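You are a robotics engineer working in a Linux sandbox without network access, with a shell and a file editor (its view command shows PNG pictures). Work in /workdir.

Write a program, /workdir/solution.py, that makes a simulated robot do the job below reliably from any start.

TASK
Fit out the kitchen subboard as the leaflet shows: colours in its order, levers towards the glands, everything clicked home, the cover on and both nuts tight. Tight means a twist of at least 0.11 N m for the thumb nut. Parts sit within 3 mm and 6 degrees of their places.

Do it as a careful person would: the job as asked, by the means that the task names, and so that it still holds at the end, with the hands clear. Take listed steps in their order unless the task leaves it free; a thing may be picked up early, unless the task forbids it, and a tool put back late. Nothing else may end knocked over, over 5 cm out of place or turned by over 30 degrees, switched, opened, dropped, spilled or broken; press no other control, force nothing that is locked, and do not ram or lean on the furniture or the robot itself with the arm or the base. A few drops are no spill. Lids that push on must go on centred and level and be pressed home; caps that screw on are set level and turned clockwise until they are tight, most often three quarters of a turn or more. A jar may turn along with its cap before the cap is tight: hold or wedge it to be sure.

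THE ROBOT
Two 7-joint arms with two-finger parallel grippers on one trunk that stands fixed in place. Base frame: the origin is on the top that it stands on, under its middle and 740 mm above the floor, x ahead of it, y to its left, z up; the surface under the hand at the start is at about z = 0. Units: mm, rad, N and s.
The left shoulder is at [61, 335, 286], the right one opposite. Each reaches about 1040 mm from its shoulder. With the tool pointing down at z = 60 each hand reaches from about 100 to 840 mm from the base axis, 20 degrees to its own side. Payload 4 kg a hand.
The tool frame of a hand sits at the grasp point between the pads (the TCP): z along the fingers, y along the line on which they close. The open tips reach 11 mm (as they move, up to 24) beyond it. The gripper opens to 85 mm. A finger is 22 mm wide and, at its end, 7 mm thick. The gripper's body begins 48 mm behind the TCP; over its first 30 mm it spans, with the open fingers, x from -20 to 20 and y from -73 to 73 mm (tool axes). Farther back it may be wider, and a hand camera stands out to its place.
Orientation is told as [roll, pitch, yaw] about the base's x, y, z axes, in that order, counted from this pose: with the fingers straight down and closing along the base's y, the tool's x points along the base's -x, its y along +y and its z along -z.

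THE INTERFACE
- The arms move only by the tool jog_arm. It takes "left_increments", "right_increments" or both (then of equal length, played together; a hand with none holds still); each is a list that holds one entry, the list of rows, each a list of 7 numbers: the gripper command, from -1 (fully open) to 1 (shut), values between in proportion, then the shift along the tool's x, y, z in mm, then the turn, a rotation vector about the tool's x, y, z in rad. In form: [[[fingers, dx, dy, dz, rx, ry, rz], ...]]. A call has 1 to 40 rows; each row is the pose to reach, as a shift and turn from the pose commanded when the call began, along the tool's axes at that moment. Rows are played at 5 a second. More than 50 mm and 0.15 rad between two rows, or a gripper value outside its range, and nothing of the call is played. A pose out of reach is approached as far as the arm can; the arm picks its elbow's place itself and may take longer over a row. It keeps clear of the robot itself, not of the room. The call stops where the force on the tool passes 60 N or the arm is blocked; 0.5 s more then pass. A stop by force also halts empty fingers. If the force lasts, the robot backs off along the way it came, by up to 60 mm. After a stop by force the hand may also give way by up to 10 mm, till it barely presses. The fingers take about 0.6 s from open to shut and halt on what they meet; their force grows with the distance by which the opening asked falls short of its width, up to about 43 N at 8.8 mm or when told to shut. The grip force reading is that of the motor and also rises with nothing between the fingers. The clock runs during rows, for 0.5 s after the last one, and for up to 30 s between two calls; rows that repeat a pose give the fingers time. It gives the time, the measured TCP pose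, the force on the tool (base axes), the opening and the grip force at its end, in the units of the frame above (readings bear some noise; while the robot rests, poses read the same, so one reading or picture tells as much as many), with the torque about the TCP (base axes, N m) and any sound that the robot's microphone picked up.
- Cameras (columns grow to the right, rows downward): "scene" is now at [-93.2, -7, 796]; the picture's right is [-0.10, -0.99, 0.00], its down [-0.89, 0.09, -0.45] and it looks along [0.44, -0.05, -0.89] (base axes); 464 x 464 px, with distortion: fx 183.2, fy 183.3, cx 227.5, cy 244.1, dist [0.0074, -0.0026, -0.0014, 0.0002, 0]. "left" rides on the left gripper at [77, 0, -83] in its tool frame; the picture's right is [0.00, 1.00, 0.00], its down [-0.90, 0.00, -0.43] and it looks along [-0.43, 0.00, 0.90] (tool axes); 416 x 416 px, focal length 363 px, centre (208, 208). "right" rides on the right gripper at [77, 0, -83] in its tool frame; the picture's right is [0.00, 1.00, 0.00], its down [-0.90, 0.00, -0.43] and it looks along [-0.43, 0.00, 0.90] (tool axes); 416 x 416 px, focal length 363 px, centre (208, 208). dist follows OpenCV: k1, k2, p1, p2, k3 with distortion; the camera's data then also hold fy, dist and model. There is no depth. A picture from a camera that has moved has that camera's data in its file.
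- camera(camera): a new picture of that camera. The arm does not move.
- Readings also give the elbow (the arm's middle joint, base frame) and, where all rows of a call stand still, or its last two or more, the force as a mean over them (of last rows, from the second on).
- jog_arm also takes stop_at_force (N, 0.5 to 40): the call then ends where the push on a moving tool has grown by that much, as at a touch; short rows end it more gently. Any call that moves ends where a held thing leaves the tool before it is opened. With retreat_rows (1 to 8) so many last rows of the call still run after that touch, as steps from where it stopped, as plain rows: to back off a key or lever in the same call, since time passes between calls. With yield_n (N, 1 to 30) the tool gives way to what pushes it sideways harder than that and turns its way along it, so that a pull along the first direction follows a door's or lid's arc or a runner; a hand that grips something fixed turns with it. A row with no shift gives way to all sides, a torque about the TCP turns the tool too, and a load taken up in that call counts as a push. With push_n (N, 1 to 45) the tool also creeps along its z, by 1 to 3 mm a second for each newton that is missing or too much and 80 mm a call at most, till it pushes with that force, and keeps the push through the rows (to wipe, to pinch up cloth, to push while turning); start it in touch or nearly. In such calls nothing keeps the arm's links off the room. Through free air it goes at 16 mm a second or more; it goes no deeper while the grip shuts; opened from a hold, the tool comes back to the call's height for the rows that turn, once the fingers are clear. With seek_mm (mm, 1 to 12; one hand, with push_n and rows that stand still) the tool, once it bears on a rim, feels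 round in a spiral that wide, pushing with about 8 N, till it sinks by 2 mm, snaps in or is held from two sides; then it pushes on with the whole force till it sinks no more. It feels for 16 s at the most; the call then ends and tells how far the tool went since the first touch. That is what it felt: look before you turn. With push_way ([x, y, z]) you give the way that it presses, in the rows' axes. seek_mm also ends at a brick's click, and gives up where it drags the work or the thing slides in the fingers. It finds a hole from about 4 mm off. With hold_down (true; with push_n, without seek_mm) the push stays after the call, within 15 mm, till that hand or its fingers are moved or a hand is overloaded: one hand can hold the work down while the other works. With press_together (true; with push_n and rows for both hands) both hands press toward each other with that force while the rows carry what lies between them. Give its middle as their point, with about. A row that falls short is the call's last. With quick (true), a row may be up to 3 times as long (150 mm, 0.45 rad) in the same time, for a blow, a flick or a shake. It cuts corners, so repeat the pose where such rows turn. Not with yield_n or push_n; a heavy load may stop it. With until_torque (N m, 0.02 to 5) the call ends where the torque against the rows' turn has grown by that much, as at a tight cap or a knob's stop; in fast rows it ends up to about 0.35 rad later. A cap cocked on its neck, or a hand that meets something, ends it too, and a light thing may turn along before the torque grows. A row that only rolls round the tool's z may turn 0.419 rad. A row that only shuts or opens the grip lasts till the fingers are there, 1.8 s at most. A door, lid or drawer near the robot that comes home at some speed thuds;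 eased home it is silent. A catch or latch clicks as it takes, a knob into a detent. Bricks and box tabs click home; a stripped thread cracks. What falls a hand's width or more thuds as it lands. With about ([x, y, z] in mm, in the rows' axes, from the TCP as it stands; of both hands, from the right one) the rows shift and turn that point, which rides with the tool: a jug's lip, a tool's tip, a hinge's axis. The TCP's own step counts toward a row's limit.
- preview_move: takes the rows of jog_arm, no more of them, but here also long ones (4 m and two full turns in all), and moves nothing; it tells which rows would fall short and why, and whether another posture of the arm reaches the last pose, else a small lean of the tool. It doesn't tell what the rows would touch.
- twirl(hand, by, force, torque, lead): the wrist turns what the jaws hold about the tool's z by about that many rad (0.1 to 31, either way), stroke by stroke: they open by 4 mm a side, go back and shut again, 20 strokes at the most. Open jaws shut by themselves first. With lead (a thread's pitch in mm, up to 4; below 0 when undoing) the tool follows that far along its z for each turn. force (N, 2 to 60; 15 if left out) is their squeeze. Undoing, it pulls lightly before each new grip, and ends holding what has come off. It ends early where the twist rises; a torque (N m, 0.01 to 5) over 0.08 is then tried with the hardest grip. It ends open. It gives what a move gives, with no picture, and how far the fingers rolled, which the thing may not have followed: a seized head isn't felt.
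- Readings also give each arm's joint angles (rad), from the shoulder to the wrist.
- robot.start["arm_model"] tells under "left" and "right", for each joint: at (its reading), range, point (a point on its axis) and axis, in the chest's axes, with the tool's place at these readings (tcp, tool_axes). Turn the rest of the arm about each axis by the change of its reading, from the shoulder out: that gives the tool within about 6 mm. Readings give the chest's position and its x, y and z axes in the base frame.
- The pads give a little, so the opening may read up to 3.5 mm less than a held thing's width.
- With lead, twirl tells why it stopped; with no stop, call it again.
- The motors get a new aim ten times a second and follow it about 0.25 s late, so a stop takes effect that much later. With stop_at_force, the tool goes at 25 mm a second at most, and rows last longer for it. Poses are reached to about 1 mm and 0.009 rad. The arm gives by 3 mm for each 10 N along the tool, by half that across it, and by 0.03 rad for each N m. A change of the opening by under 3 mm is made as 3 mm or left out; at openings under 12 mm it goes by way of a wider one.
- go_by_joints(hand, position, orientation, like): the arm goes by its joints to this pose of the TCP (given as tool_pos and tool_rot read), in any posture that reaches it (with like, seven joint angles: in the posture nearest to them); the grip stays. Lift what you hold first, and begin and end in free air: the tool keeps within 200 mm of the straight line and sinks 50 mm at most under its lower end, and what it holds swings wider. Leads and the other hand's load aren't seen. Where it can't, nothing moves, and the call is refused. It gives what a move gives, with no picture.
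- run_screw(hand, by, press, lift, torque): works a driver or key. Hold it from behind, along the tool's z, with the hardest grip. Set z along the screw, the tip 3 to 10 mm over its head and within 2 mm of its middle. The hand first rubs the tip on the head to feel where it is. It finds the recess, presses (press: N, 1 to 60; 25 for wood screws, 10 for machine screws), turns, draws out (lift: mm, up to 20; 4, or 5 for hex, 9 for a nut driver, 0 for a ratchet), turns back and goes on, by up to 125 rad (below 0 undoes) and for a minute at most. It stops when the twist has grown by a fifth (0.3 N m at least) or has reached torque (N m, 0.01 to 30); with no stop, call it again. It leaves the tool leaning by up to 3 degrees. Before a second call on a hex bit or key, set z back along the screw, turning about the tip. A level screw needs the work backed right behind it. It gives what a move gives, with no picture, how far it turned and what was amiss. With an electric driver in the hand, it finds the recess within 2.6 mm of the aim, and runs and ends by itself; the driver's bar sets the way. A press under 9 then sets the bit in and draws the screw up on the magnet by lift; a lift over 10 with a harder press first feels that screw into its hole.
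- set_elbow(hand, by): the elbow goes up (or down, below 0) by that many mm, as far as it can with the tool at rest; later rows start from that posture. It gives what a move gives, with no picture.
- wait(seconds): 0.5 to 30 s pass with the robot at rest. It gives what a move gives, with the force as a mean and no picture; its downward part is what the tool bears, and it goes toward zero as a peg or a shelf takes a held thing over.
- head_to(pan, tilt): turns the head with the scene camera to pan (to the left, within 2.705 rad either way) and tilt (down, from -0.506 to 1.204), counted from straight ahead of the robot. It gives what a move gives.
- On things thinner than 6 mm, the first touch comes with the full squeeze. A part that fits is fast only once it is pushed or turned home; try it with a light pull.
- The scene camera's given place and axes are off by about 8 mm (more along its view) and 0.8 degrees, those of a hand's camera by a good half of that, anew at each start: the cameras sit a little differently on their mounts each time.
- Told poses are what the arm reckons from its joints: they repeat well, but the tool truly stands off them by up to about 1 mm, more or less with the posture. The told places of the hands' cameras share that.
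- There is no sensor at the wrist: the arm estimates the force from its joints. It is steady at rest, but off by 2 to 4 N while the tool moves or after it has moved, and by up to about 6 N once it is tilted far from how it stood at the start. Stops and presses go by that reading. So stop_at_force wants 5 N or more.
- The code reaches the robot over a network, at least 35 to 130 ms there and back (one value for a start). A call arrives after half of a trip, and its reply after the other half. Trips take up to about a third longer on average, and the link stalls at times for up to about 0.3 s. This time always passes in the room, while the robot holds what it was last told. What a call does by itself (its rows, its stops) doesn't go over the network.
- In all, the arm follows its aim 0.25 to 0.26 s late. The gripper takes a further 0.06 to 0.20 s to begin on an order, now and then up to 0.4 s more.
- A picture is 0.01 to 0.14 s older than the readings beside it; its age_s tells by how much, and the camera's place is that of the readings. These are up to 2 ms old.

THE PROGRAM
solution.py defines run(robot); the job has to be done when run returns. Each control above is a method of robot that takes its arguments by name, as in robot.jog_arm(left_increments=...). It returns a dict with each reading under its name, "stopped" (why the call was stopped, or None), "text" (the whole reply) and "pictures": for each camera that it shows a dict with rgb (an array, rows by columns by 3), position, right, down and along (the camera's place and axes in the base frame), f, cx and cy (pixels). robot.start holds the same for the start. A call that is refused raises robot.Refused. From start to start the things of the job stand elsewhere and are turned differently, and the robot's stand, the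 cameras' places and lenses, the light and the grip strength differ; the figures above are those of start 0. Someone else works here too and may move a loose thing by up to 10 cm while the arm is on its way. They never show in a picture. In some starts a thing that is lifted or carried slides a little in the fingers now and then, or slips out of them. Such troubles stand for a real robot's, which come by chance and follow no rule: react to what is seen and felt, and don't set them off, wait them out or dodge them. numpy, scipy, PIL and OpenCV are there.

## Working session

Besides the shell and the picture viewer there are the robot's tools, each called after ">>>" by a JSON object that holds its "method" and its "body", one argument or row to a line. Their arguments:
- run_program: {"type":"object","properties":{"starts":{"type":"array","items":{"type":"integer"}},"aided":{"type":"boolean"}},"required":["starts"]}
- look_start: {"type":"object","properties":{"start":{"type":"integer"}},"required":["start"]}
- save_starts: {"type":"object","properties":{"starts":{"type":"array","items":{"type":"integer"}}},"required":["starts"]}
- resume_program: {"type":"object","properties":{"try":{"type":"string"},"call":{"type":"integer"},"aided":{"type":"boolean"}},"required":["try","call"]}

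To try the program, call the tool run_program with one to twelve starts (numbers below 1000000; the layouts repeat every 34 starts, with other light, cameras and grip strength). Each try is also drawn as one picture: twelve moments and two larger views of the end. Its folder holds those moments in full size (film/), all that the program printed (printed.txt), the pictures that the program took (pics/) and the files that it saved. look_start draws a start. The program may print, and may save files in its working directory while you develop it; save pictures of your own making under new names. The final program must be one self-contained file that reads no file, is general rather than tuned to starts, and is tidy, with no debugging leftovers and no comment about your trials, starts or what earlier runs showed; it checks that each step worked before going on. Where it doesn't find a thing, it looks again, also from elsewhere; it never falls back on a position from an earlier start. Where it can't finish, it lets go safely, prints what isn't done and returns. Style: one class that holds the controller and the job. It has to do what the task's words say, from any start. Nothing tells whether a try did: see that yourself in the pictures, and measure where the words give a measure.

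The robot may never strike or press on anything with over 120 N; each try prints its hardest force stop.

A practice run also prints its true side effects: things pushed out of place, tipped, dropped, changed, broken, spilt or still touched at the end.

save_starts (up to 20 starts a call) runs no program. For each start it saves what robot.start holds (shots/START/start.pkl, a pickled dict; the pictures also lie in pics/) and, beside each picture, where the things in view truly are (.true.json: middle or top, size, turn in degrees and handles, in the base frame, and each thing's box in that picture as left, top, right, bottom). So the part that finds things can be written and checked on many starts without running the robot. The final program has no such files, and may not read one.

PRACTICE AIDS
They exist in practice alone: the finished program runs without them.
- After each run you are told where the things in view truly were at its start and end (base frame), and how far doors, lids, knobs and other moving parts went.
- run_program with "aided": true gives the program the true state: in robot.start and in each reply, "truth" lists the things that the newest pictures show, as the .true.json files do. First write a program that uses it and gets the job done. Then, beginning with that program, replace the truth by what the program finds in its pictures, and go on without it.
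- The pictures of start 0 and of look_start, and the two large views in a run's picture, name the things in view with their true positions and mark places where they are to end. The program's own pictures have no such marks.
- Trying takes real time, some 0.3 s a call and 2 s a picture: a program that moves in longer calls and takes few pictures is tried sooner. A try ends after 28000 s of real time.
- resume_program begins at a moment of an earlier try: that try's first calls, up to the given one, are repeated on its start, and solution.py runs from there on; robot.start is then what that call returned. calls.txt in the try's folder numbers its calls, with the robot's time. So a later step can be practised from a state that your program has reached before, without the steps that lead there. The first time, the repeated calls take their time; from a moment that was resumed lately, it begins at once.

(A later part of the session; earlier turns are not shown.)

```bash
cd /workdir; cat dev/src/40_parts.py dev/src/42_strays.py
```

```text
TABLE_CHROMA, GREY_CHROMA = (0.21, -0.31), (-0.19, 0.28)
# By paint: hue in degrees, saturation and lightness, then the spreads along, across and in lightness.
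PALETTE = {TABLE: (-56, 0.34, -0.2, 0.05, 0.035, 0.5), WHITE: (-56, 0.02, 0.6, 0.06, 0.04, 0.3),
           GREY: (-56, 0.0, -0.1, 0.06, 0.04, 0.3), DARK: (-56, 0.03, -0.85, 0.08, 0.05, 0.35),
           BRASS: (-75, 0.65, -0.2, 0.15, 0.06, 0.45), RED: (-2, 0.85, -0.3, 0.25, 0.1, 0.5),
           GREEN: (-144, 0.7, -0.2, 0.2, 0.1, 0.5), BLUE: (124, 0.6, -0.1, 0.15, 0.1, 0.5),
           YELLOW: (-84, 0.85, 0.2, 0.3, 0.07, 0.45), ORANGE: (-56, 0.75, 0.1, 0.2, 0.07, 0.45)}
ALIKE = {WHITE: {WHITE: 1, GREY: 0.7}, GREY: {GREY: 1, WHITE: 0.6, DARK: 0.7}, DARK: {DARK: 1, GREY: 0.7},
         BRASS: {BRASS: 1, YELLOW: 1, ORANGE: 0.5}, YELLOW: {YELLOW: 1, BRASS: 1, ORANGE: 0.7},
         STEEL: {WHITE: 1, GREY: 1, BRASS: 0.7, YELLOW: 0.7, DARK: 0.4}}


def tones_of(view, enclosure):
    """How much redder, bluer and lighter than grey each pixel is; the table is the reference."""
    logs = np.log(cv2.GaussianBlur(np.float32(view.rgb), (0, 0), 0.6) + 8)
    image = np.dstack([logs[..., 0] - logs[..., 1], logs[..., 2] - logs[..., 1], logs.mean(2)])
    points = moved(enclosure, grid(np.arange(*TABLE_X, 6), np.arange(*TABLE_Y, 6), [0]))
    samples = looked_up(image, projected(view, points[in_sight(view, points)]))
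    reference = np.float32([*TABLE_CHROMA, np.median(image[..., 2]) - 0.2])
    for reach in (0.17, 0.1, 0.06):
        near = np.linalg.norm(samples[:, :2] - reference[:2], axis=1) < reach
        if near.sum() > 60:
            reference = np.median(samples[near], 0)
    return image - reference - np.float32([*GREY_CHROMA, 0])


def paint_chances(tones):
    """For each paint, how well each pixel agrees with it."""
    red, blue, light = np.moveaxis(tones, 2, 0)
    odds = {}
    for paint, (hue, saturation, lightness, *spreads) in PALETTE.items():
        cosine, sine = math.cos(math.radians(hue)), math.sin(math.radians(hue))
        offsets = (cosine * red + sine * blue - saturation, cosine * blue - sine * red, light - lightness)
        squared = sum((offset / spread) ** 2 for offset, spread in zip(offsets, spreads))
        odds[paint] = (4 if paint == TABLE else 1) / math.prod(spreads) / (1 + squared / 6) ** 5
    total = sum(odds.values())
    return {paint: sum(share * odds[other] for other, share in ALIKE.get(paint, {paint: 1}).items()) / total
            for paint in (*odds, STEEL)}


def prepare(view, enclosure):
    """Adds the maps that matching needs to a view; what it doesn't show counts as undecided."""
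    hidden = view.robot < view.camera[2, 3] - 80
    hidden[[0, -1]] = hidden[:, [0, -1]] = True
    view.tones = tones_of(view, enclosure)
    view.chances = {paint: np.where(hidden, 0.5, chance) for paint, chance in paint_chances(view.tones).items()}
    view.responses = edge_responses(view, round(max(2, 2 * view.focal[0] / view.camera[2, 3])))
    view.responses[hidden] = 0.5


def resting(model, up):
    """The pose of a model that lies on the table, over the origin, with one of its axes up."""
    axis = np.cross(up, Z) + 1e-9 * Y
    frame = turned(axis / np.linalg.norm(axis), math.acos(up[2])) @ pose(-model.middle)
    return pose(-moved(frame, model.outline)[:, 2].min() * Z) @ frame


def template_of(model, up):
    """What shows of a resting model from above, set out round a key spot of one paint."""
    frame, step = resting(model, up), model.spacing / 2
    steps = np.arange(-model.radius - 2, model.radius + 2, step)
    above = grid(steps, steps, [200])
    distance, paints, _ = cast(placed(frame, model.body), above, -Z)
    tops, paints = above - distance[:, None] * Z, paints.reshape(len(steps), -1)
    depth = sum(step * cv2.distanceTransform(np.uint8(paints == paint), cv2.DIST_L2, 5)
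                for paint in np.unique(paints) if paint not in (TABLE, OTHER)).ravel()
    paints = paints.ravel()
    tinted = depth * (paints == TINT)
    rim = 0 < tinted.max() < 2.4
    key = np.argmax(depth + (0 if rim else 2 * tinted))
    deep = (depth > 2.4) | rim & (tinted == tinted.max())
    patches = {paint: np.random.default_rng(0).permutation(tops[deep & (paints == paint)])[:40]
               for paint in np.unique(paints[deep])}
    sky = Record(camera=pose(3000 * Z) @ TOOL_DOWN, focal=np.full(2, 3000.0), centre=np.full(2, 500.0),
                 size=np.full(2, 1000), robot=NO_ROBOT)
    edges = shown_edges(sky, model, frame)
    some = slice(None, None, len(edges.points) // 70 + 1)
    shift = pose(tops[key] * (-1, -1, 0))
    half_turn = model.folds > 1 and abs(up[2]) == 1
    sides = model.high - model.low
    usual = up[2] == 1 or up[2] == 0 and abs(up) @ sides == min(sides)
    return Record(model=model, frame=shift @ frame, paint=paints[key], height=tops[key, 2], radius=depth[key], rim=rim,
                  patches={paint: moved(shift, points) for paint, points in patches.items()},
                  edges=moved(shift @ frame, edges.points[some]), edge_count=len(edges.points),
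                  usual=1.0 if usual else 0.8,
                  ways=np.c_[edges.normals[some, ::-1], np.zeros(len(edges.normals[some]))],
                  yaws=np.arange(0, math.tau / (model.folds if half_turn else 1), min(0.2, 5 / model.radius)))


TEMPLATES = [template_of(model, up) for model in KINDS for up in model.ups]


def chances_of(view, template, paint):
    """How well each pixel agrees with a paint of a template. A narrow rim may look dark in the shade."""
    if paint != TINT:
        return view.chances[paint]
    return np.max([view.chances[tint] for tint in template.model.tints] + [0.7 * template.rim * view.chances[DARK]], 0)


def proposals(view, template, allowed, world):
    """Scores and poses at which a template's paints and edges match a view.

    allowed tells which of some points may belong to the thing.
    """
    model = template.model
    scale = view.focal[0] / max(view.camera[2, 3] - template.height, 100)
    size, stride = max(2, round(template.radius * scale)), max(2, round(1.3 * model.spacing * scale))
    keyed = cv2.blur(chances_of(view, template, template.paint), (size, size))[::stride, ::stride] > 0.55
    rays = rays_through(view, np.argwhere(keyed)[:, ::-1] * stride)
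    rays = rays[rays[:, 2] < -0.6]
    seeds = view.camera[:3, 3] + rays * (template.height - view.camera[2, 3]) / rays[:, 2:]
    seeds = seeds[allowed(seeds)]
    seeds = seeds[in_sight(view, seeds, world) & (gaps(world, seeds, 3) > 2)]
    places = np.c_[np.repeat(seeds[:, :2], len(template.yaws), 0), np.tile(template.yaws, len(seeds))]
    scores = np.ones(len(places))
    for paint, points in template.patches.items():
        pixels = laid_out(view, points[:12], places)
        scores *= (0.1 + looked_up(chances_of(view, template, paint), pixels).mean(1)) ** (1 / len(template.patches))
    keep = np.argsort(-scores + 0.02 * np.sin(np.arange(len(scores))))[:4000]
    keep = keep[scores[keep] > 0.55]
    places, scores = places[keep], scores[keep]
    pixels = laid_out(view, template.edges, places)
    along = laid_out(view, template.edges + template.ways, places) - pixels
    shown = looked_up(view.responses, pixels, edge_bin(along[..., ::-1] * (-1, 1)))
    scores *= shown.mean(1)
    found = []
    while len(found) < 12 and scores.max(initial=0) > 0.5:
        best = scores.argmax()
        found.append((scores[best], on_table(places[best]) @ template.frame))
        scores[np.linalg.norm(places[:, :2] - places[best, :2], axis=1) < 0.4 * model.radius] = 0
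    return found


def tint_of(model, redness, blueness):
    """The one of a model's tints that comes nearest to a colour."""
    if DARK in model.tints:
        return RED if redness + 0.6 * blueness > 0.25 else DARK
    hue = math.atan2(blueness, redness)
    return min(model.tints, key=lambda tint: abs(wrapped(math.radians(PALETTE[tint][0]) - hue)))


def likeness(views, template, frame, world):
    """How well a pose agrees with the pictures, from 0 to 1, and the tint that they show.

    Its edges and paints count, that there is nothing unexplained just outside its outline, and
    that no picture shows the bare table in its place.
    """
    model, carried = template.model, frame @ inverse(template.frame)
    everything = joined([placed(frame, model.body), world])
    total, weights, missing, tones = 0.0, 0.0, 0.0, []
    for view in views:
        tops = {paint: moved(carried, points) for paint, points in template.patches.items()}
        tops = {paint: projected(view, points[in_sight(view, points, everything)]) for paint, points in tops.items()}
        tops = {paint: pixels for paint, pixels in tops.items() if len(pixels) > len(template.patches[paint]) / 4}
        if not tops:
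            continue
        edges = matched_edges(view, model, frame, 2, world)
        weight = len(edges.points) / template.edge_count * 300 / math.dist(view.camera[:3, 3], frame[:3, 3])
        agreement = 1.0
        for paint, pixels in tops.items():
            anyway = cast(world, view.camera[:3, 3], rays_through(view, pixels))[1] == paint
            chances = looked_up(chances_of(view, template, paint), pixels) * np.where(anyway, 0.4, 1)
            agreement *= (0.1 + 0.9 * chances.mean()) ** (1 / len(tops))
        ring = (edges.pixels + 3 * edges.outward[:, None] * edges.normals)[edges.outward != 0]
        ring = ring[cast(everything, view.camera[:3, 3], rays_through(view, ring), 1.0)[0] > 1e5]
        bare = (looked_up(view.chances[TABLE], ring).sum() + 2) / (len(ring) + 2.5)
        total += weight * support(edges) * agreement * (0.3 + 0.7 * bare)
        weights += weight
        missing = max(missing, looked_up(view.chances[TABLE], np.vstack(list(tops.values()))).mean())
        if TINT in tops:
            clear = np.max([looked_up(view.chances[tint], tops[TINT]) for tint in model.tints], 0) > 0.4
            tones.extend(looked_up(view.tones, tops[TINT][clear]))
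    tint = tint_of(model, *np.median(tones, 0)[:2]) if len(tones) > 2 else None
    return total / (weights + 0.15) * min(1, 1.15 - missing), tint


def sighting(views, template, frame, world):
    """A thing fitted to the views that show it best."""
    marks = moved(frame @ inverse(template.frame), np.vstack([points[:8] for points in template.patches.values()]))
    rays = [view.camera[:3, 3] - marks.mean(0) for view in views]
    merits = [in_sight(view, marks, world).mean() * ray[2] / (ray @ ray) for view, ray in zip(views, rays)]
    views = [views[k] for k in np.argsort(merits)[::-1][:5] if merits[k] > 0.25 * max(merits)]
    score, tint = 0.0, None
    if views:
        frame = fitted(views[:3], template.model, frame, world=world)
        if gaps(world, moved(frame, template.model.outline), 1).min() > -1.5:
            score, tint = likeness(views, template, frame, world)
    return Record(shape=template.model, template=template, pose=frame, tint=tint,
                  score=score * template.usual, fresh=True, inspected=False)


def middle_of(thing):
    return moved(thing.pose, thing.shape.middle)


def overlap(first, second):
    """Whether one of two things on the table would lie in, on or under the other."""
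    if math.dist(middle_of(first), middle_of(second)) > first.shape.radius + second.shape.radius:
        return False
    return any(heights(placed(one.pose, one.shape.body), 
                       moved(two.pose, np.vstack([two.shape.outline, two.shape.body.centres])), -1.0).any()
               for one, two in ((first, second), (second, first)))


def is_gone(view, thing, world):
    """Whether a view shows the bare table where a thing should be."""
    tops = moved(thing.pose @ inverse(thing.template.frame), np.vstack(list(thing.template.patches.values())))
    shown = tops[in_sight(view, tops, world)]
    return len(shown) > len(tops) / 2 and looked_up(view.chances[TABLE], projected(view, shown)).mean() > 0.65


def alike(first, second, distance):
    """Whether two guesses are much the same."""
    return (first.template is second.template and math.dist(first.pose[:3, 3], second.pose[:3, 3]) < distance
            and min(apart(first.pose @ turn, second.pose)[1] for turn in first.shape.symmetries) < 0.2)


def sightings(views, world, allowed, expected, least=0.33):
    """The things that the last of some views shows besides a known body.

    Of two that would overlap, an expected one and a larger one have the better claim.
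    """
    guesses = [Record(shape=thing.shape, template=thing.template, pose=thing.pose, promise=0.9, trust=1.2)
               for thing in expected]
    guesses += [Record(shape=template.model, template=template, pose=frame, promise=score * template.usual, trust=1.0)
                for template in TEMPLATES for score, frame in proposals(views[-1], template, allowed, world)]
    tried, candidates = [], []
    for guess in sorted(guesses, key=lambda item: -item.promise - 9 * item.trust):
        sure = [item for item in candidates if item.score > 0.4]
        if len(tried) < 150 and not any(alike(guess, other, 4) for other in tried) and (guess.trust > 1 or not any(
                alike(guess, item, 4) or item.promise > guess.promise + 0.2 and overlap(item, guess) for item in sure)):
            tried.append(guess)
            candidates.append(Record(**vars(guess) | vars(sighting(views, guess.template, guess.pose, world))))
    accepted = []
    while candidates := [item for item in candidates if item.score > least / 2]:
        candidates.sort(key=lambda item: (item.score * item.trust > least, item.score * item.trust * item.shape.radius ** 0.15))
        best, stale = candidates[-1], [item for item in candidates if not item.fresh]
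        if not best.fresh or best.score * best.trust <= least and stale:
            vars(stale[-1]).update(vars(sighting(views, stale[-1].template, stale[-1].pose, world)))
        elif best.score * best.trust <= least:
            break
        else:
            accepted.append(best)
            world = joined([world, placed(best.pose, best.shape.body)])
            candidates = [item for item in candidates[:-1] if not overlap(item, best)]
            for item in candidates:
                item.fresh &= math.dist(item.pose[:3, 3], best.pose[:3, 3]) > best.shape.radius + 110
    return accepted


CELL, CELLS, LAYERS = 3, 134, 44


def from_above(view, corner, paints, world):
    """A view laid flat on the table, a pixel to the mm.

    For each pixel: its sharp edge as a vector of twice the angle, how well it agrees with a plain face
    of one of some paints, and how high its ray meets a known body.
    """
    steps = np.arange(-200, CELL * CELLS + 200)
    points = corner + grid(steps, steps, [0]).reshape(len(steps), len(steps), 3)
    pixels = np.float32(projected(view, points))
    depth = looked_up(np.minimum(view.robot, depth_map(view, world, -1)), pixels)
    known = view.camera[2, 3] * (1 - depth / np.linalg.norm(points - view.camera[:3, 3], axis=2))
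    image = cv2.GaussianBlur(cv2.remap(view.colours, pixels, None, cv2.INTER_CUBIC), (0, 0), 0.6)
    dx, dy = (cv2.Sobel(image, cv2.CV_32F, k, 1 - k, scale=1 / 8) / (image[..., :1] + 30) for k in (0, 1))
    edges = ((dx + 1j * dy) ** 2).sum(2)
    strength = np.sqrt(abs(edges))
    sharp = np.clip((strength - cv2.morphologyEx(strength, cv2.MORPH_OPEN, np.ones((4, 4)))) / 0.035 - 0.15, 0, 1)
    edges *= sharp / (abs(edges) + 1e-9)
    plain = looked_up(np.max([view.chances[paint] for paint in paints], 0), pixels) * (1 - cv2.blur(sharp, (3, 3)))
    return np.float32(np.dstack([edges.real, edges.imag, plain, np.where(within(view, pixels, 2), known, 1000)]))


def volumes_of(views, corner, paints, world):
    """For each cell of a box on the table, how well the views agree on an edge of each direction, then on
    a plain face of one of some paints, and last whether the cell is free; from 0 to 6."""
    flats, layers = [from_above(view, corner, paints, world) for view in views], []
    turns = np.exp(-1j * math.tau * np.arange(EDGE_BINS) / EDGE_BINS)
    for level in np.arange(0, CELL * LAYERS, CELL / 2):
        total, count = 0, 0.3
        for view, flat in zip(views, flats):
            scale = view.camera[2, 3] / max(view.camera[2, 3] - level, 1)
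            shift = (1 - scale) * (view.camera[1::-1, 3] - corner[1::-1]) + 200
            layer = cv2.warpAffine(flat, np.c_[scale * np.eye(2), shift], (CELL * CELLS,) * 2,
                                   flags=cv2.WARP_INVERSE_MAP | cv2.INTER_LINEAR, borderValue=(0, 0, 0, 1000))
            seen = layer[..., 3:] < level + 4
            total, count = total + layer[..., :3] * seen, count + seen
        mean = np.float32(total / np.maximum(count, 2.5))
        channels = [mean[..., :2] @ np.float32([turn.real, -turn.imag]) / 0.45 - 0.6 for turn in turns]
        layers.append([cv2.dilate(channel, np.ones((5, 5)))[::CELL, ::CELL] for channel in channels]
                      + [1.5 * mean[::CELL, ::CELL, 2] ** 2])
    volumes = maximum_filter1d(np.array(layers), 5, 0)[::2].transpose(1, 2, 3, 0)
    cells = corner + CELL * grid(np.arange(CELLS), np.arange(CELLS), np.arange(LAYERS))
    room = np.concatenate([gaps(world, some, 5) for some in np.array_split(cells, 40)])
    volumes = np.vstack([volumes.reshape(len(volumes), -1) * np.where(room > 3.5, 1, 0.3 * (room > -2)), room > -2])
    return np.uint8(6 * np.clip(volumes, 0, 1) + 0.5)


def leaning_ups(model):
    """The directions in a model that may point up when it lies askew."""
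    slopes = np.tan(np.arange(-4, 5) * min(math.pi / 16, 11 / model.radius))
    fan = grid(slopes, [0] if model.folds > 2 else slopes, [1])
    faces = [(0, 1)] if model is COVER else [(0, 1), (0, -1), (1, 1)] + [(2, 1)] * (model.folds < 3)
    faces += [(1, -1), (2, -1)] * (model.folds == 1)
    if model.folds > 2:
        return [np.array([math.sin(angle), 0, math.cos(angle)]) for angle in np.linspace(0, math.pi, 13)]
    return [side * np.roll(up, turn) / np.linalg.norm(up) for turn, side in faces for up in fan
            if turn or model.folds == 1 or tuple(up[:2]) >= (0, 0)]


def stray_guesses(views, middle, model, tint, world):
    """Scores and poses of any tilt and height at which a model matches some views near a place, best first."""
    corner = (middle - CELL * CELLS / 2) * (1, 1, 0)
    paints = {WHITE} if model.radius > 50 else {tint if paint == TINT else paint for paint in model.body.paints}
    volumes = volumes_of(views, corner, paints - {OTHER, STEEL}, world)
    strides, guesses = np.array([CELLS * LAYERS, LAYERS, 1]), []
    margin = math.ceil(2 * model.radius / CELL + 1) * strides.sum()
    volumes, size = np.pad(volumes, ((0, 0), (margin, margin))), volumes.shape[1]
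    for up in leaning_ups(model):
        template = template_of(model, up)
        some = np.linspace(0, len(template.edges) - 1, 28).astype(int)
        faces = np.resize(max(template.patches.values(), key=len, default=template.edges), (8, 3))
        outline = moved(template.frame, 0.9 * (model.outline - model.middle) + model.middle)
        feet = outline[(outline @ grid((-1, 1), (-1, 1), [-2]).T).argmax(0)]
        points = np.vstack([template.edges[some], faces, feet])
        levels = np.tile(np.arange(LAYERS) * CELL < CELL * LAYERS - points[:, 2].max(), CELLS ** 2)
        for yaw in template.yaws:
            turn = turned(Z, yaw)
            bins = edge_bin(moved(turn, template.ways[some])[:, 1::-1] * (-1, 1))
            scores = np.zeros(size, np.uint8)
            for channel, start in zip([*bins, *[-2] * 8, *[-1] * 4], np.int64(moved(turn, points) / CELL + 1000.5) @ strides):
                start += margin - 1000 * strides.sum()
                scores += volumes[channel, start:start + size]
            scores *= levels
            best = scores.argmax()
            place = corner + CELL * np.array(np.unravel_index(best, (CELLS, CELLS, LAYERS)))
            guesses.append((scores[best] / 240, pose(place) @ turn @ template.frame))
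    return sorted(guesses, key=lambda guess: -guess[0])


def stray_in(views, guesses, model, world):
    """The thing that one of some guesses leads to when it is fitted to the views."""
    def distinct(frame, other):
        return (math.dist(moved(frame, model.middle), moved(other, model.middle)) > 12
                or min(apart(frame @ turn, other)[1] for turn in model.symmetries) > 0.35)

    tried, things = [], []
    for promise, frame in guesses[:1500]:
        if len(tried) < 60 and all(distinct(frame, other) for other in tried):
            tried.append(frame)
            frame = fitted(views, model, frame, (5, 3.5, 2.5, 1.5, 1), TUMBLED, world)
            gap = gaps(world, moved(frame, np.vstack([model.edges[0], model.body.centres])), 12).min()
            template = template_of(model, frame[2, :3])
            score, tint = likeness(views, template, frame, world)
            things.append(Record(shape=model, tint=tint, template=template, pose=frame, inspected=True, stray=True,
                                 score=score * promise * math.exp(-(max(abs(gap) - 1.5, 0) / 3) ** 2), raw=(score,promise,gap)))
    return sorted(things, key=lambda thing: -thing.score)
```

```bash
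cd /workdir; cat dev/src/45_grasps.py; sed -n 1,330p dev/src/50_job.py
```

```text
# ---------------------------------------------------------------------------------------- grasps

HOVER_HEIGHT, TRAVEL_HEIGHT, RELEASE_HEIGHT = 105.0, 90.0, 2.0
MOST_TILT, MOST_SEATING_TILT = math.radians(64), math.radians(31)


def grasps_of(model):
    """All ways to pinch a model: tool poses in its frame, the widths held, and costs for poor holds."""
    angles = np.radians(np.r_[np.arange(0, 360, 7.5), grid([0, 90, 180, 270], [-3, 3]).sum(1)])
    offsets, depths = grid((0, -2, 2, -4.5, 4.5, -8, 8, -14, 14, -20, 20), (6, 7.5, 9, 11, 13.5, 16.5, 22, 30)).T
    poses, widths, costs = [], [], []
    for (axis, limits), angle in itertools.product(model.grips, angles):
        sides, centre, closing = np.ptp(limits, axis=1), limits.mean(1), np.eye(3)[axis]
        width, tip = sides[axis], tip_reach(sides[axis])
        frame = pose(centre)
        frame[:3, :3] = np.roll(np.eye(3), axis - 1, 0)
        frame = frame @ turned(Y, angle)
        shares = [[0] if k == axis else np.linspace(-0.475, 0.475, 20) for k in range(3)]
        across, _, along = (grid(*shares) * sides @ frame[:3, :3]).T
        under = abs(across - offsets[:, None]) < 11
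        ends = np.where(under, along, 1000).min(1) + depths
        touched = under & (along < ends[:, None]) & (along > ends[:, None] - 37)
        areas = touched.mean(1) * sides.prod() / width
        tools = frame @ np.array([pose((offset, 0, end - tip)) for offset, end in zip(offsets, ends)])
        probes = np.vstack([grid((-11, 0, 11), (-width / 2 - 5, width / 2 + 5), [tip]), grid((-20, 0, 20), [0], [-48])])
        probes = probes @ tools[:, :3, :3].transpose(0, 2, 1) + tools[:, None, :3, 3]
        clear = gaps(model.body, probes.reshape(-1, 3), 3).reshape(len(tools), -1).min(1) > 1.4
        lever = abs(touched @ across / (touched.sum(1) + 1e-6) - (model.middle - centre) @ frame[:3, 0])
        cost = 900 / (areas + 1) + 0.12 * lever + 0.25 * abs(offsets) + 0.06 * width
        good = clear & (areas > 26)
        for turn, flip in itertools.product(model.symmetries[:(model.folds + 1) // 2], (0, math.pi)):
            poses.append(turn @ tools[good] @ turned(Z, flip))
            widths.append(np.full(good.sum(), round(width)))
            costs.append(cost[good])
    return Record(poses=np.concatenate(poses), widths=np.concatenate(widths), costs=np.concatenate(costs))


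GRASPS = {model.name: grasps_of(model) for model in KINDS}


def some_of(grasps, index):
    return Record(**{name: values[index] for name, values in vars(grasps).items()})


def only(grasp, width, cost=0.0):
    return Record(poses=grasp[None], widths=np.array([width]), costs=np.array([cost]))


def tilts_over_table(frame, grasps):
    """How far the tool leans in each grasp of a thing; infinite where the hand would meet the table."""
    tools = frame @ grasps.poses
    tilts = np.arccos(np.clip(-tools[:, 2, 2], -1, 1))
    for width in np.unique(grasps.widths):
        some = np.nonzero((grasps.widths == width) & (tilts < MOST_TILT))[0]
        lowest = (tools[some, 2, :3] @ hand_model(int(width)).sparse.T).min(1) + tools[some, 2, 3]
        tilts[some[lowest < 1.1]] = np.inf
    return np.where(tilts < MOST_TILT, tilts, np.inf)


def way_out(start, back, points):
    """Poses that lead a hand back along its fingers, and then up till all its points may hover."""
    behind = start @ pose(-back * Z)
    return [start, behind, pose(max(HOVER_HEIGHT - moved(behind, points)[:, 2].min(), 0) * Z) @ behind]


def clearance(scene, tools, opening, load=None):
    """The least gap between a scene and a hand at some poses; below zero if it or its load touches."""
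    hand, least = hand_model(round(opening)), 6.0
    for tool in tools:
        least = min(least, gaps(scene.body, moved(tool, hand.points), 6).min())
        if least > 0:
            local = moved(inverse(tool), scene.points)
            near = (abs(local[:, :2]) < 110).all(1) & (local[:, 2] < 35)
            least = min(least, (gaps(hand.body, local[near], 18) - scene.margins[near]).min(initial=6))
        if least > 0 and load is not None and gaps(scene.bare, moved(tool, load), 1).min() < -1.5:
            least = -1
        if least <= 0:
            break
    return least


def is_cramped(scene, tool, width):
    """A quick test: whether the corners of a shut hand's fingers already touch a scene."""
    return gaps(scene.body, moved(tool, hand_model(round(width)).corners), 1).min() <= 0


def clear_way(hand, scene, ways, opening, load=None):
    """The first of some ways that an arm can follow without touching, and the gap along it."""
    for way in ways:
        tools = way[:1] + [tool for leg in zip(way, way[1:]) for tool in between(*leg, 24)]
        if reachable(hand, tools) and (gap := clearance(scene, tools, opening, load)) > 0:
            return way, gap
    return None, 0


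def access(hand, scene, model, frame, grasp, width, step=None):
    """How a hand gets to and from a thing's pose, empty and loaded; None if it can't.

    With a step, the pose is that step's seat.
    """
    tool, load = frame @ grasp, moved(inverse(grasp), model.outline)
    if clearance(scene, [tool], width) <= 0:
        return None
    if gaps(model.body, moved(grasp, hand_model(round(width) + 5).points), 2).min() < 1.2:
        return None
    points = np.vstack([hand_model(round(width)).sparse, load])
    if step:
        entry = pose(step.aside * frame[:3, 0] * np.sign(frame[:3, 0] @ scene.rail) + step.entry * Z) @ tool
        loaded, gap = clear_way(hand, scene, [[tool] + way_out(entry, 0, points)], width)
    else:
        ways = (way_out(pose(6 * Z) @ tool, back, points) for back in (0, 45, 110))
        loaded, gap = clear_way(hand, scene, ways, width, load)
    for spare, cost in ((7, 0),) if step else ((16, 0), (11, 1), (7.5, 3)):
        ways = (way_out(tool, back, hand_model(round(width)).sparse) for back in (45, 110))
        empty, room = clear_way(hand, scene, ways, width + spare) if loaded else (None, 0)
        if empty:
            return Record(frame=frame, tool=tool, opening=width + spare, empty=empty, loaded=loaded,
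                          cost=cost + 6 * math.exp(-min(gap, room) / 1.5))
    return None


# ------------------------------------------------------------------------------------------- job

def require(condition, trouble):
    """Ends the attempt at hand unless something holds."""
    if not condition:
        raise RuntimeError(trouble)


def name_of(thing):
    return COLOUR_NAMES[thing.tint] + thing.shape.name


class Fitter:
    """The controller and the job."""

    def __init__(self, robot):
        self.robot = robot
        self.reading = dict(robot.start)
        chest = pose(self.reading["chest position"])
        chest[:3, :3] = np.transpose(self.reading["chest axes"])
        self.arms = [Record(hand=hand, chain=chain_of(self.reading["arm_model"][hand], chest), aim=self.tool(hand),
                            mount=None, opening=WIDEST_OPENING, held=None, exit=[], parked=False, setbacks=[])
                     for hand in SHOULDERS]
        self.enclosure = self.leaflet = self.cells = self.outlooks = None
        self.steps = leaflet_steps()
        self.seated, self.loose, self.last_seen = [], [], []

    # ---- readings and short moves

    def call(self, control, **arguments):
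        reply = getattr(self.robot, control)(**arguments)
        self.reading.update(reply, heard=reply.get("heard") or "")
        return reply

    def tool(self, hand):
        """The measured pose of a hand."""
        tool = pose(self.reading[hand + "_tool_pos"])
        tool[:3, :3] = Rotation.from_euler("xyz", self.reading[hand + "_tool_rot"]).as_matrix()
        return tool @ TOOL_DOWN

    def check_load(self, arm):
        """Ends the attempt if what a hand held has slipped out."""
        if arm.held and self.reading[arm.hand + "_gripper_width"] < arm.held.width - 5:
            self.last_seen.append(self.tool(arm.hand)[:3, 3])
            name, arm.held = name_of(arm.held), None
            raise RuntimeError(f"the {name} slipped out")

    def follow(self, arm, poses, rest=1, **options):
        """Moves a hand straight through poses. Returns whether it got to the last one without a stop."""
        rows = [row for leg in zip([arm.aim] + poses, poses) for row in between(*leg, 30)] + poses[-1:] * rest
        steps = [inverse(arm.aim) @ row for row in rows[:40]]
        grip = 1 - 2 * arm.opening / WIDEST_OPENING
        increments = [[grip, *step[:3, 3].tolist(), *turn_of(step).tolist()] for step in steps]
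        stopped = self.call("jog_arm", **{arm.hand + "_increments": [increments]}, **options)["stopped"]
        arm.aim, arm.parked = self.tool(arm.hand), False
        distance, angle = apart(poses[-1], arm.aim)
        if not stopped and distance < 1.8 and angle < 0.016:
            error = inverse(poses[-1]) @ arm.aim
            arm.aim = poses[-1] @ pose(0.3 * error[:3, 3], 0.3 * turn_of(error))
        self.check_load(arm)
        return not stopped and distance < 4 and angle < 0.04

    def set_opening(self, arm, opening):
        if opening != arm.opening:
            arm.opening = min(opening, WIDEST_OPENING)
            self.follow(arm, [arm.aim])

    def creep(self, arm, poses):
        """Moves a hand through poses near other things, and ends the attempt where it is held up."""
        arrived = self.follow(arm, poses, stop_at_force=10)
        if not arrived and math.dist(arm.aim[:3, 3], poses[-1][:3, 3]) > 3:
            arm.setbacks.append(poses[-1])
            raise RuntimeError("the hand was held up on its way")

    def withdraw(self, arm):
        """Takes a hand back up from among the things on the table."""
        higher = [tool for tool in arm.exit if tool[2, 3] > arm.aim[2, 3] + 1]
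        if higher:
            self.follow(arm, higher)
        arm.exit = []

    def settle(self, arm, frame):
        """Brings what a hand holds to a pose as exactly as the arm can."""
        goal, corners = frame @ inverse(arm.held.pose), arm.held.shape.outline
        for _ in range(2):
            arm.aim = self.tool(arm.hand)
            errors = moved(arm.aim @ arm.held.pose, corners) - moved(frame, corners)
            if abs(errors[:, :2]).max() < 0.6:
                return
            self.follow(arm, [goal], stop_at_force=10)

    def press(self, arm, force, seconds, **options):
        """Presses straight down, then eases off again. Returns what was heard."""
        self.follow(arm, [arm.aim], rest=5 * seconds, push_n=force, push_way=(-arm.aim[2, :3]).tolist(), **options)
        heard = self.reading["heard"]
        for _ in range(3):
            left = self.reading[arm.hand + "_wrist_force"][2]
            if left > 6:
                self.follow(arm, [pose(0.35 * left * Z) @ arm.aim])
        return heard

    # ---- the room

    def body(self, things):
        """The robot's trunk, the enclosure with what is in it, the leaflet and some loose things."""
        things = [self.enclosure, self.leaflet] + self.seated + things
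        return joined([TRUNK] + [placed(thing.pose, thing.shape.body) for thing in things])

    def others(self, thing):
        return [other for other in self.loose if other is not thing]

    def scene(self, loose, slack=0.0):
        """All that a hand must keep clear of, grown by margins, with points along its edges."""
        things = [(thing, 1.2 - slack) for thing in [self.enclosure] + self.seated]
        things += [(self.leaflet, 8 - slack)] + [(thing, 3 - slack) for thing in loose]
        bodies = [grown(placed(thing.pose, thing.shape.body), margin) for thing, margin in things]
        bodies += [grown(TRUNK, 7 - slack), grown(TABLE_TOP, 1 - slack), grown(placed(self.enclosure.pose, WALLS), 20)]
        return Record(body=joined(bodies), bare=self.body(loose), rail=self.enclosure.pose[:3, 0],
                      points=np.vstack([moved(thing.pose, thing.shape.outline) for thing, _ in things]),
                      margins=np.concatenate([np.full(len(thing.shape.outline), margin) for thing, margin in things]))

    def arm_body(self, arm, whole=True):
        """An arm as it stands, with its whole hand or only the fingers."""
        tool, elbow = self.tool(arm.hand), self.reading[arm.hand + "_elbow"]
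        hand = hand_model(round(min(self.reading[arm.hand + "_gripper_width"], WIDEST_OPENING)))
        return joined([beam(SHOULDERS[arm.hand], elbow, 55), beam(elbow, moved(tool, -HAND_LENGTH * Z), 50),
                       placed(tool, hand.body if whole else hand.fingers)])

    def tall_things(self):
        return joined([TRUNK, placed(self.leaflet.pose, LEAFLET.body), placed(self.enclosure.pose, WALLS)])

    def on_free_table(self, points):
        """Which points lie over the table, beside the enclosure and the leaflet."""
        x, y, _ = moved(inverse(self.enclosure.pose), points).T
        across, back, _ = moved(inverse(self.leaflet.pose), points).T
        inside = (TABLE_X[0] < x) & (x < TABLE_X[1]) & (TABLE_Y[0] < y) & (y < TABLE_Y[1] - 10)
        return inside & ((abs(x) > 140) | (abs(y) > 90)) & ((abs(across) > 210) | (back < 0) | (back > 193))

    # ---- long moves

    def leeway(self, arm, angles, world):
        """How much room an arm and its load have to spare at some joint angles."""
        shoulder, elbow, wrist, tool = limbs(arm.chain, angles)
        points = hand_model(round(arm.held.width if arm.held else arm.opening)).sparse
        if arm.held:
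            points = np.vstack([points, moved(arm.held.pose, arm.held.shape.outline)])
        points = moved(tool, points)
        upper_arm, forearm = np.linspace(shoulder, elbow, 10), np.linspace(elbow, wrist, 8)
        to_own_arm = np.linalg.norm(points[::4, None] - upper_arm[:7], axis=2).min()
        to_links = gaps(world, np.vstack([upper_arm[5:], forearm]), 90).min()
        return min(points[:, 2].min() - TRAVEL_HEIGHT, gaps(world, points).min() - 15, to_links - 58, to_own_arm - 75)

    def route(self, arm, goal):
        """Joint angles that lead an arm to a pose, with nothing in the way from each to the next."""
        world = joined([self.tall_things()] + [self.arm_body(other) for other in self.arms if other is not arm])
        start, end = np.array(self.reading[arm.hand + "_joint angles"]), postures(arm.hand, goal[None])[0][0]
        least = min(self.leeway(arm, start, world), self.leeway(arm, end, world), 0) - 3
        tools = [pose(lift * Z) @ tool for tool in (arm.aim, goal) for lift in (50, 120, 220)]
        for share, lift in itertools.product((1 / 3, 1 / 2, 2 / 3), (5, 30)):
            tool = limbs(arm.chain, start + share * (end - start))[3]
            tools.append(pose((arm.aim + share * (goal - arm.aim) - tool)[2, 3] * Z + lift * Z) @ tool)
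        ends = [bearing_of(arm.hand, tool) for tool in (arm.aim, goal)]
        for bearing, yaw in ends + [np.mean(ends, 0)]:
            tools += [drawn_in(arm.hand, bearing, yaw + turn, *place) for turn in (-1.5, 0, 1.5, 3)
                      for place in ((190, 300), (290, 340), (330, 170), (480, 200), (430, 380))]
        angles, ease = postures(arm.hand, np.array(tools))
        nodes = np.array([start, end] + [row for row in angles[ease > 0] if self.leeway(arm, row, world) > least])
        changes = abs(nodes[:, None] - nodes)
        levels = np.array([limbs(arm.chain, row)[3][2, 3] for row in nodes]) * bool(arm.held)
        costs = changes.max(2) + 0.15 * changes.sum(2) + 0.3 + abs(levels[:, None] - levels) / 150

        @lru_cache(None)
        def is_clear(first, second):
            rows = np.linspace(nodes[first], nodes[second], math.ceil(changes[first, second].max() / 0.06) + 1)
            return all(self.leeway(arm, row, world) > least for row in rows)

        while (onward := dijkstra(costs, indices=1, return_predecessors=True)[1])[0] >= 0:
            path = [0]
            while path[-1] != 1:
                path.append(onward[path[-1]])
            blocked = next((leg for leg in zip(path, path[1:]) if not is_clear(*leg)), None)
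            if not blocked:
                return nodes[path]
            costs[blocked] = costs[blocked[::-1]] = np.inf
        arm.setbacks.append(goal)
        raise RuntimeError("no clear way for the arm was found")

    def reach(self, arm, angles, tool=None, splits=3):
        """Moves an arm to some joint angles; in halves if the robot won't go there in one sweep."""
        tool = limbs(arm.chain, angles)[3] if tool is None else tool
        orientation = Rotation.from_matrix((tool @ TOOL_DOWN)[:3, :3]).as_euler("xyz")
        try:
            self.call("go_by_joints", hand=arm.hand, position=tool[:3, 3].tolist(),
                      orientation=orientation.tolist(), like=angles.tolist())
        except self.robot.Refused:
            half_way = (angles + self.reading[arm.hand + "_joint angles"]) / 2
            return splits and self.reach(arm, half_way, None, splits - 1) and self.reach(arm, angles, tool, splits - 1)
        arm.aim, arm.parked = self.tool(arm.hand), False
        self.check_load(arm)
        distance, angle = apart(tool, arm.aim)
        return distance < 5 and angle < 0.05

    def swing(self, arm, goal):
        """Takes a hand through free air to a pose, by its joints."""
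        route, stations = self.route(arm, goal), []
        for first, second in zip(route, route[1:]):
            count = max(1, math.ceil(max(abs(second - first)[:2].max(), abs(second - first)[4] / 1.5) / 1.2))
            stations += list(np.linspace(first, second, count + 1)[1:])
        if not (all(self.reach(arm, angles) for angles in stations[:-1]) and self.reach(arm, stations[-1], goal)):
            arm.setbacks.append(goal)
            raise RuntimeError("the arm didn't get where it should")

    def travel(self, arm, goal):
        """Takes a hand to a pose, with the other arm out of the way."""
        for other in self.arms:
            if other is not arm:
                self.park(other)
        self.swing(arm, goal)

    def park(self, arm):
        """Folds an arm away to its own side, as far as the walls allow."""
        if not arm.parked:
            goals = [drawn_in(arm.hand, MIRROR[arm.hand] * angle) for angle in np.radians(np.arange(-25, 96, 10))]
            room = [gaps(self.tall_things(), moved(goal, hand_model(85).sparse)).min() > 20 for goal in goals[1:]]
            self.swing(arm, goals[(room + [False]).index(False)])
            arm.parked = True

    def seconds_to(self, arm, angles):
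        """About how long an arm takes to get to each of some postures."""
        changes = abs(angles - self.reading[arm.hand + "_joint angles"]).max(1)
        return 6 + changes / 0.35 + 15 * arm.parked

    # ---- looking

    def picture(self, arm):
        """A view from a hand's camera."""
        view = view_of(self.call("camera", camera=arm.hand)["pictures"][arm.hand])
        view.tool = self.tool(arm.hand)
        if arm.mount is None:
            arm.mount, arm.lens = inverse(view.tool) @ view.camera, view
        view.camera = view.tool @ arm.mount
        view.colours = np.float32(view.rgb) @ OPPONENTS.T
        view.robot = depth_map(view, joined([TRUNK] + [self.arm_body(other, other is not arm) for other in self.arms]), 3)
        return view

    def viewpoints(self, arm, points, distances, slants, turns):
        """Tool poses from which a hand's camera has one of some points in the middle of its picture."""
        tools, world = [], self.tall_things()
        for point, distance, slant, turn in itertools.product(points, distances, slants, range(turns)):
            tool = turned(Z, turn * math.tau / turns) @ turned(Y, 0.4445 - slant) @ TOOL_DOWN
            camera = tool @ NOMINAL_MOUNT
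            tools.append(pose(point - distance * camera[:3, 2] - camera[:3, 3]) @ tool)
        tools = np.array(tools)
        hands = ((tool, moved(tool, hand_model(85).sparse)) for tool in tools[postures(arm.hand, tools)[1] > 10])
        return [tool for tool, hand in hands if hand[:, 2].min() > HOVER_HEIGHT and gaps(world, hand).min() > 25]

    def look_from(self, arm, tool):
        """A view from a tool pose; None if the arm can't get there."""
        try:
            self.set_opening(arm, WIDEST_OPENING)
            self.travel(arm, tool)
        except RuntimeError:
            return None
        return self.picture(arm)

    def find_enclosure(self):
        """Draws the arms in, and finds the enclosure and the leaflet with the head camera."""
        for arm in self.arms:
            goal = drawn_in(arm.hand, *bearing_of(arm.hand, arm.aim), height=380)
            self.follow(arm, [pose((380 - arm.aim[2, 3]) * Z) @ arm.aim, goal])
        view = view_of(self.call("camera", camera="scene")["pictures"]["scene"])
        found = spot_enclosure(view)[0]
        choices = [(*spot_leaflet(view, way), way) for way in (found, found @ turned(Z, math.pi))]
        _, leaflet, enclosure = max(choices, key=lambda choice: choice[0])
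        self.enclosure, self.leaflet = Record(shape=ENCLOSURE, pose=enclosure), Record(shape=LEAFLET, pose=leaflet)

    def calibrate(self, arm):
        """Finds a hand camera's true mount and the enclosure's pose from views that differ much."""
        middle = moved(self.enclosure.pose, 20 * Z)
        tools = np.array(self.viewpoints(arm, [middle], (270, 370), (-0.25, 0, 0.25, 0.45, 0.7), 16))
        cameras = tools @ NOMINAL_MOUNT
        tools = tools[cast(self.tall_things(), cameras[:, :3, 3], cameras[:, :3, 2], 25)[0] > 380]
        traits = np.c_[tools[:, :3, 0], 1.6 * tools[:, :3, 2], tools[:, 2, 3] / 200]
        chosen, views = [tools[:, 2, 2].argmin()], []
        for count in (7, 11, 16):
            while len(chosen) < count:
                chosen.append(np.linalg.norm(traits[:, None] - traits[chosen], axis=2).min(1).argmax())
            left = list(tools[chosen[len(views):]])
            while left:
                nearest = self.seconds_to(arm, postures(arm.hand, np.array(left))[0]).argmin()
                views.append(self.look_from(arm, left.pop(nearest)))
            usable = [view for view in views if view]
            first = calibrated(usable, arm.mount, self.enclosure.pose)
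            if second := first and calibrated(usable, *first):
                arm.mount, self.enclosure.pose = second
                return usable
        raise RuntimeError("the enclosure wasn't found")

    def survey(self):
        """Finds the enclosure, the leaflet and the parts."""
        self.find_enclosure()
        views = [view for arm in self.arms for view in self.calibrate(arm)]
        near = [view for view in views if in_sight(view, moved(self.leaflet.pose, LEAFLET.outline)).mean() > 0.12]
        if near:
            frame = best_nearby(near, LEAFLET, self.leaflet.pose, np.arange(-24, 25, 2), np.radians(np.arange(-4, 4.1, 0.5)))
            self.leaflet.pose = fitted(near, LEAFLET, frame, (6, 4, 2))
        cells = moved(self.enclosure.pose, grid(np.arange(-660, 661, 40), np.arange(-380, 441, 40), [15]))
        self.cells = cells[self.on_free_table(cells)]
        self.outlooks = [self.outlooks_of(arm) for arm in self.arms]
        for count in range(len(views)):
            self.take_stock(views[:count + 1])
        self.explore(self.steps, 40, views)

    def covered(self, view, world):
        """Which cells of the table a view shows well."""
        rays = view.camera[:3, 3] - self.cells
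        steep = rays[:, 2] > 0.72 * np.linalg.norm(rays, axis=1)
        seen = steep & within(view, projected(view, self.cells), 25)
        seen[seen] = in_sight(view, self.cells[seen], world)
        return seen

    def outlooks_of(self, arm):
        """Poses from which a hand may look over the table, and the cells that each shows."""
        points = moved(self.enclosure.pose, grid(np.linspace(-560, 560, 9), np.linspace(-300, 340, 6), [0]))
        tools = np.array(self.viewpoints(arm, points, (330, 440), (0.05, 0.3, 0.55), 6))
        angles, world, cells = postures(arm.hand, tools)[0], grown(self.tall_things(), 6), []
        for tool, row in zip(tools, angles):
            shoulder, elbow, wrist, _ = limbs(arm.chain, row)
            own = [beam(shoulder, elbow, 60), beam(elbow, wrist, 55), placed(tool, hand_model(85).fingers)]
            view = Record(camera=tool @ arm.mount, focal=arm.lens.focal, centre=arm.lens.centre,
```

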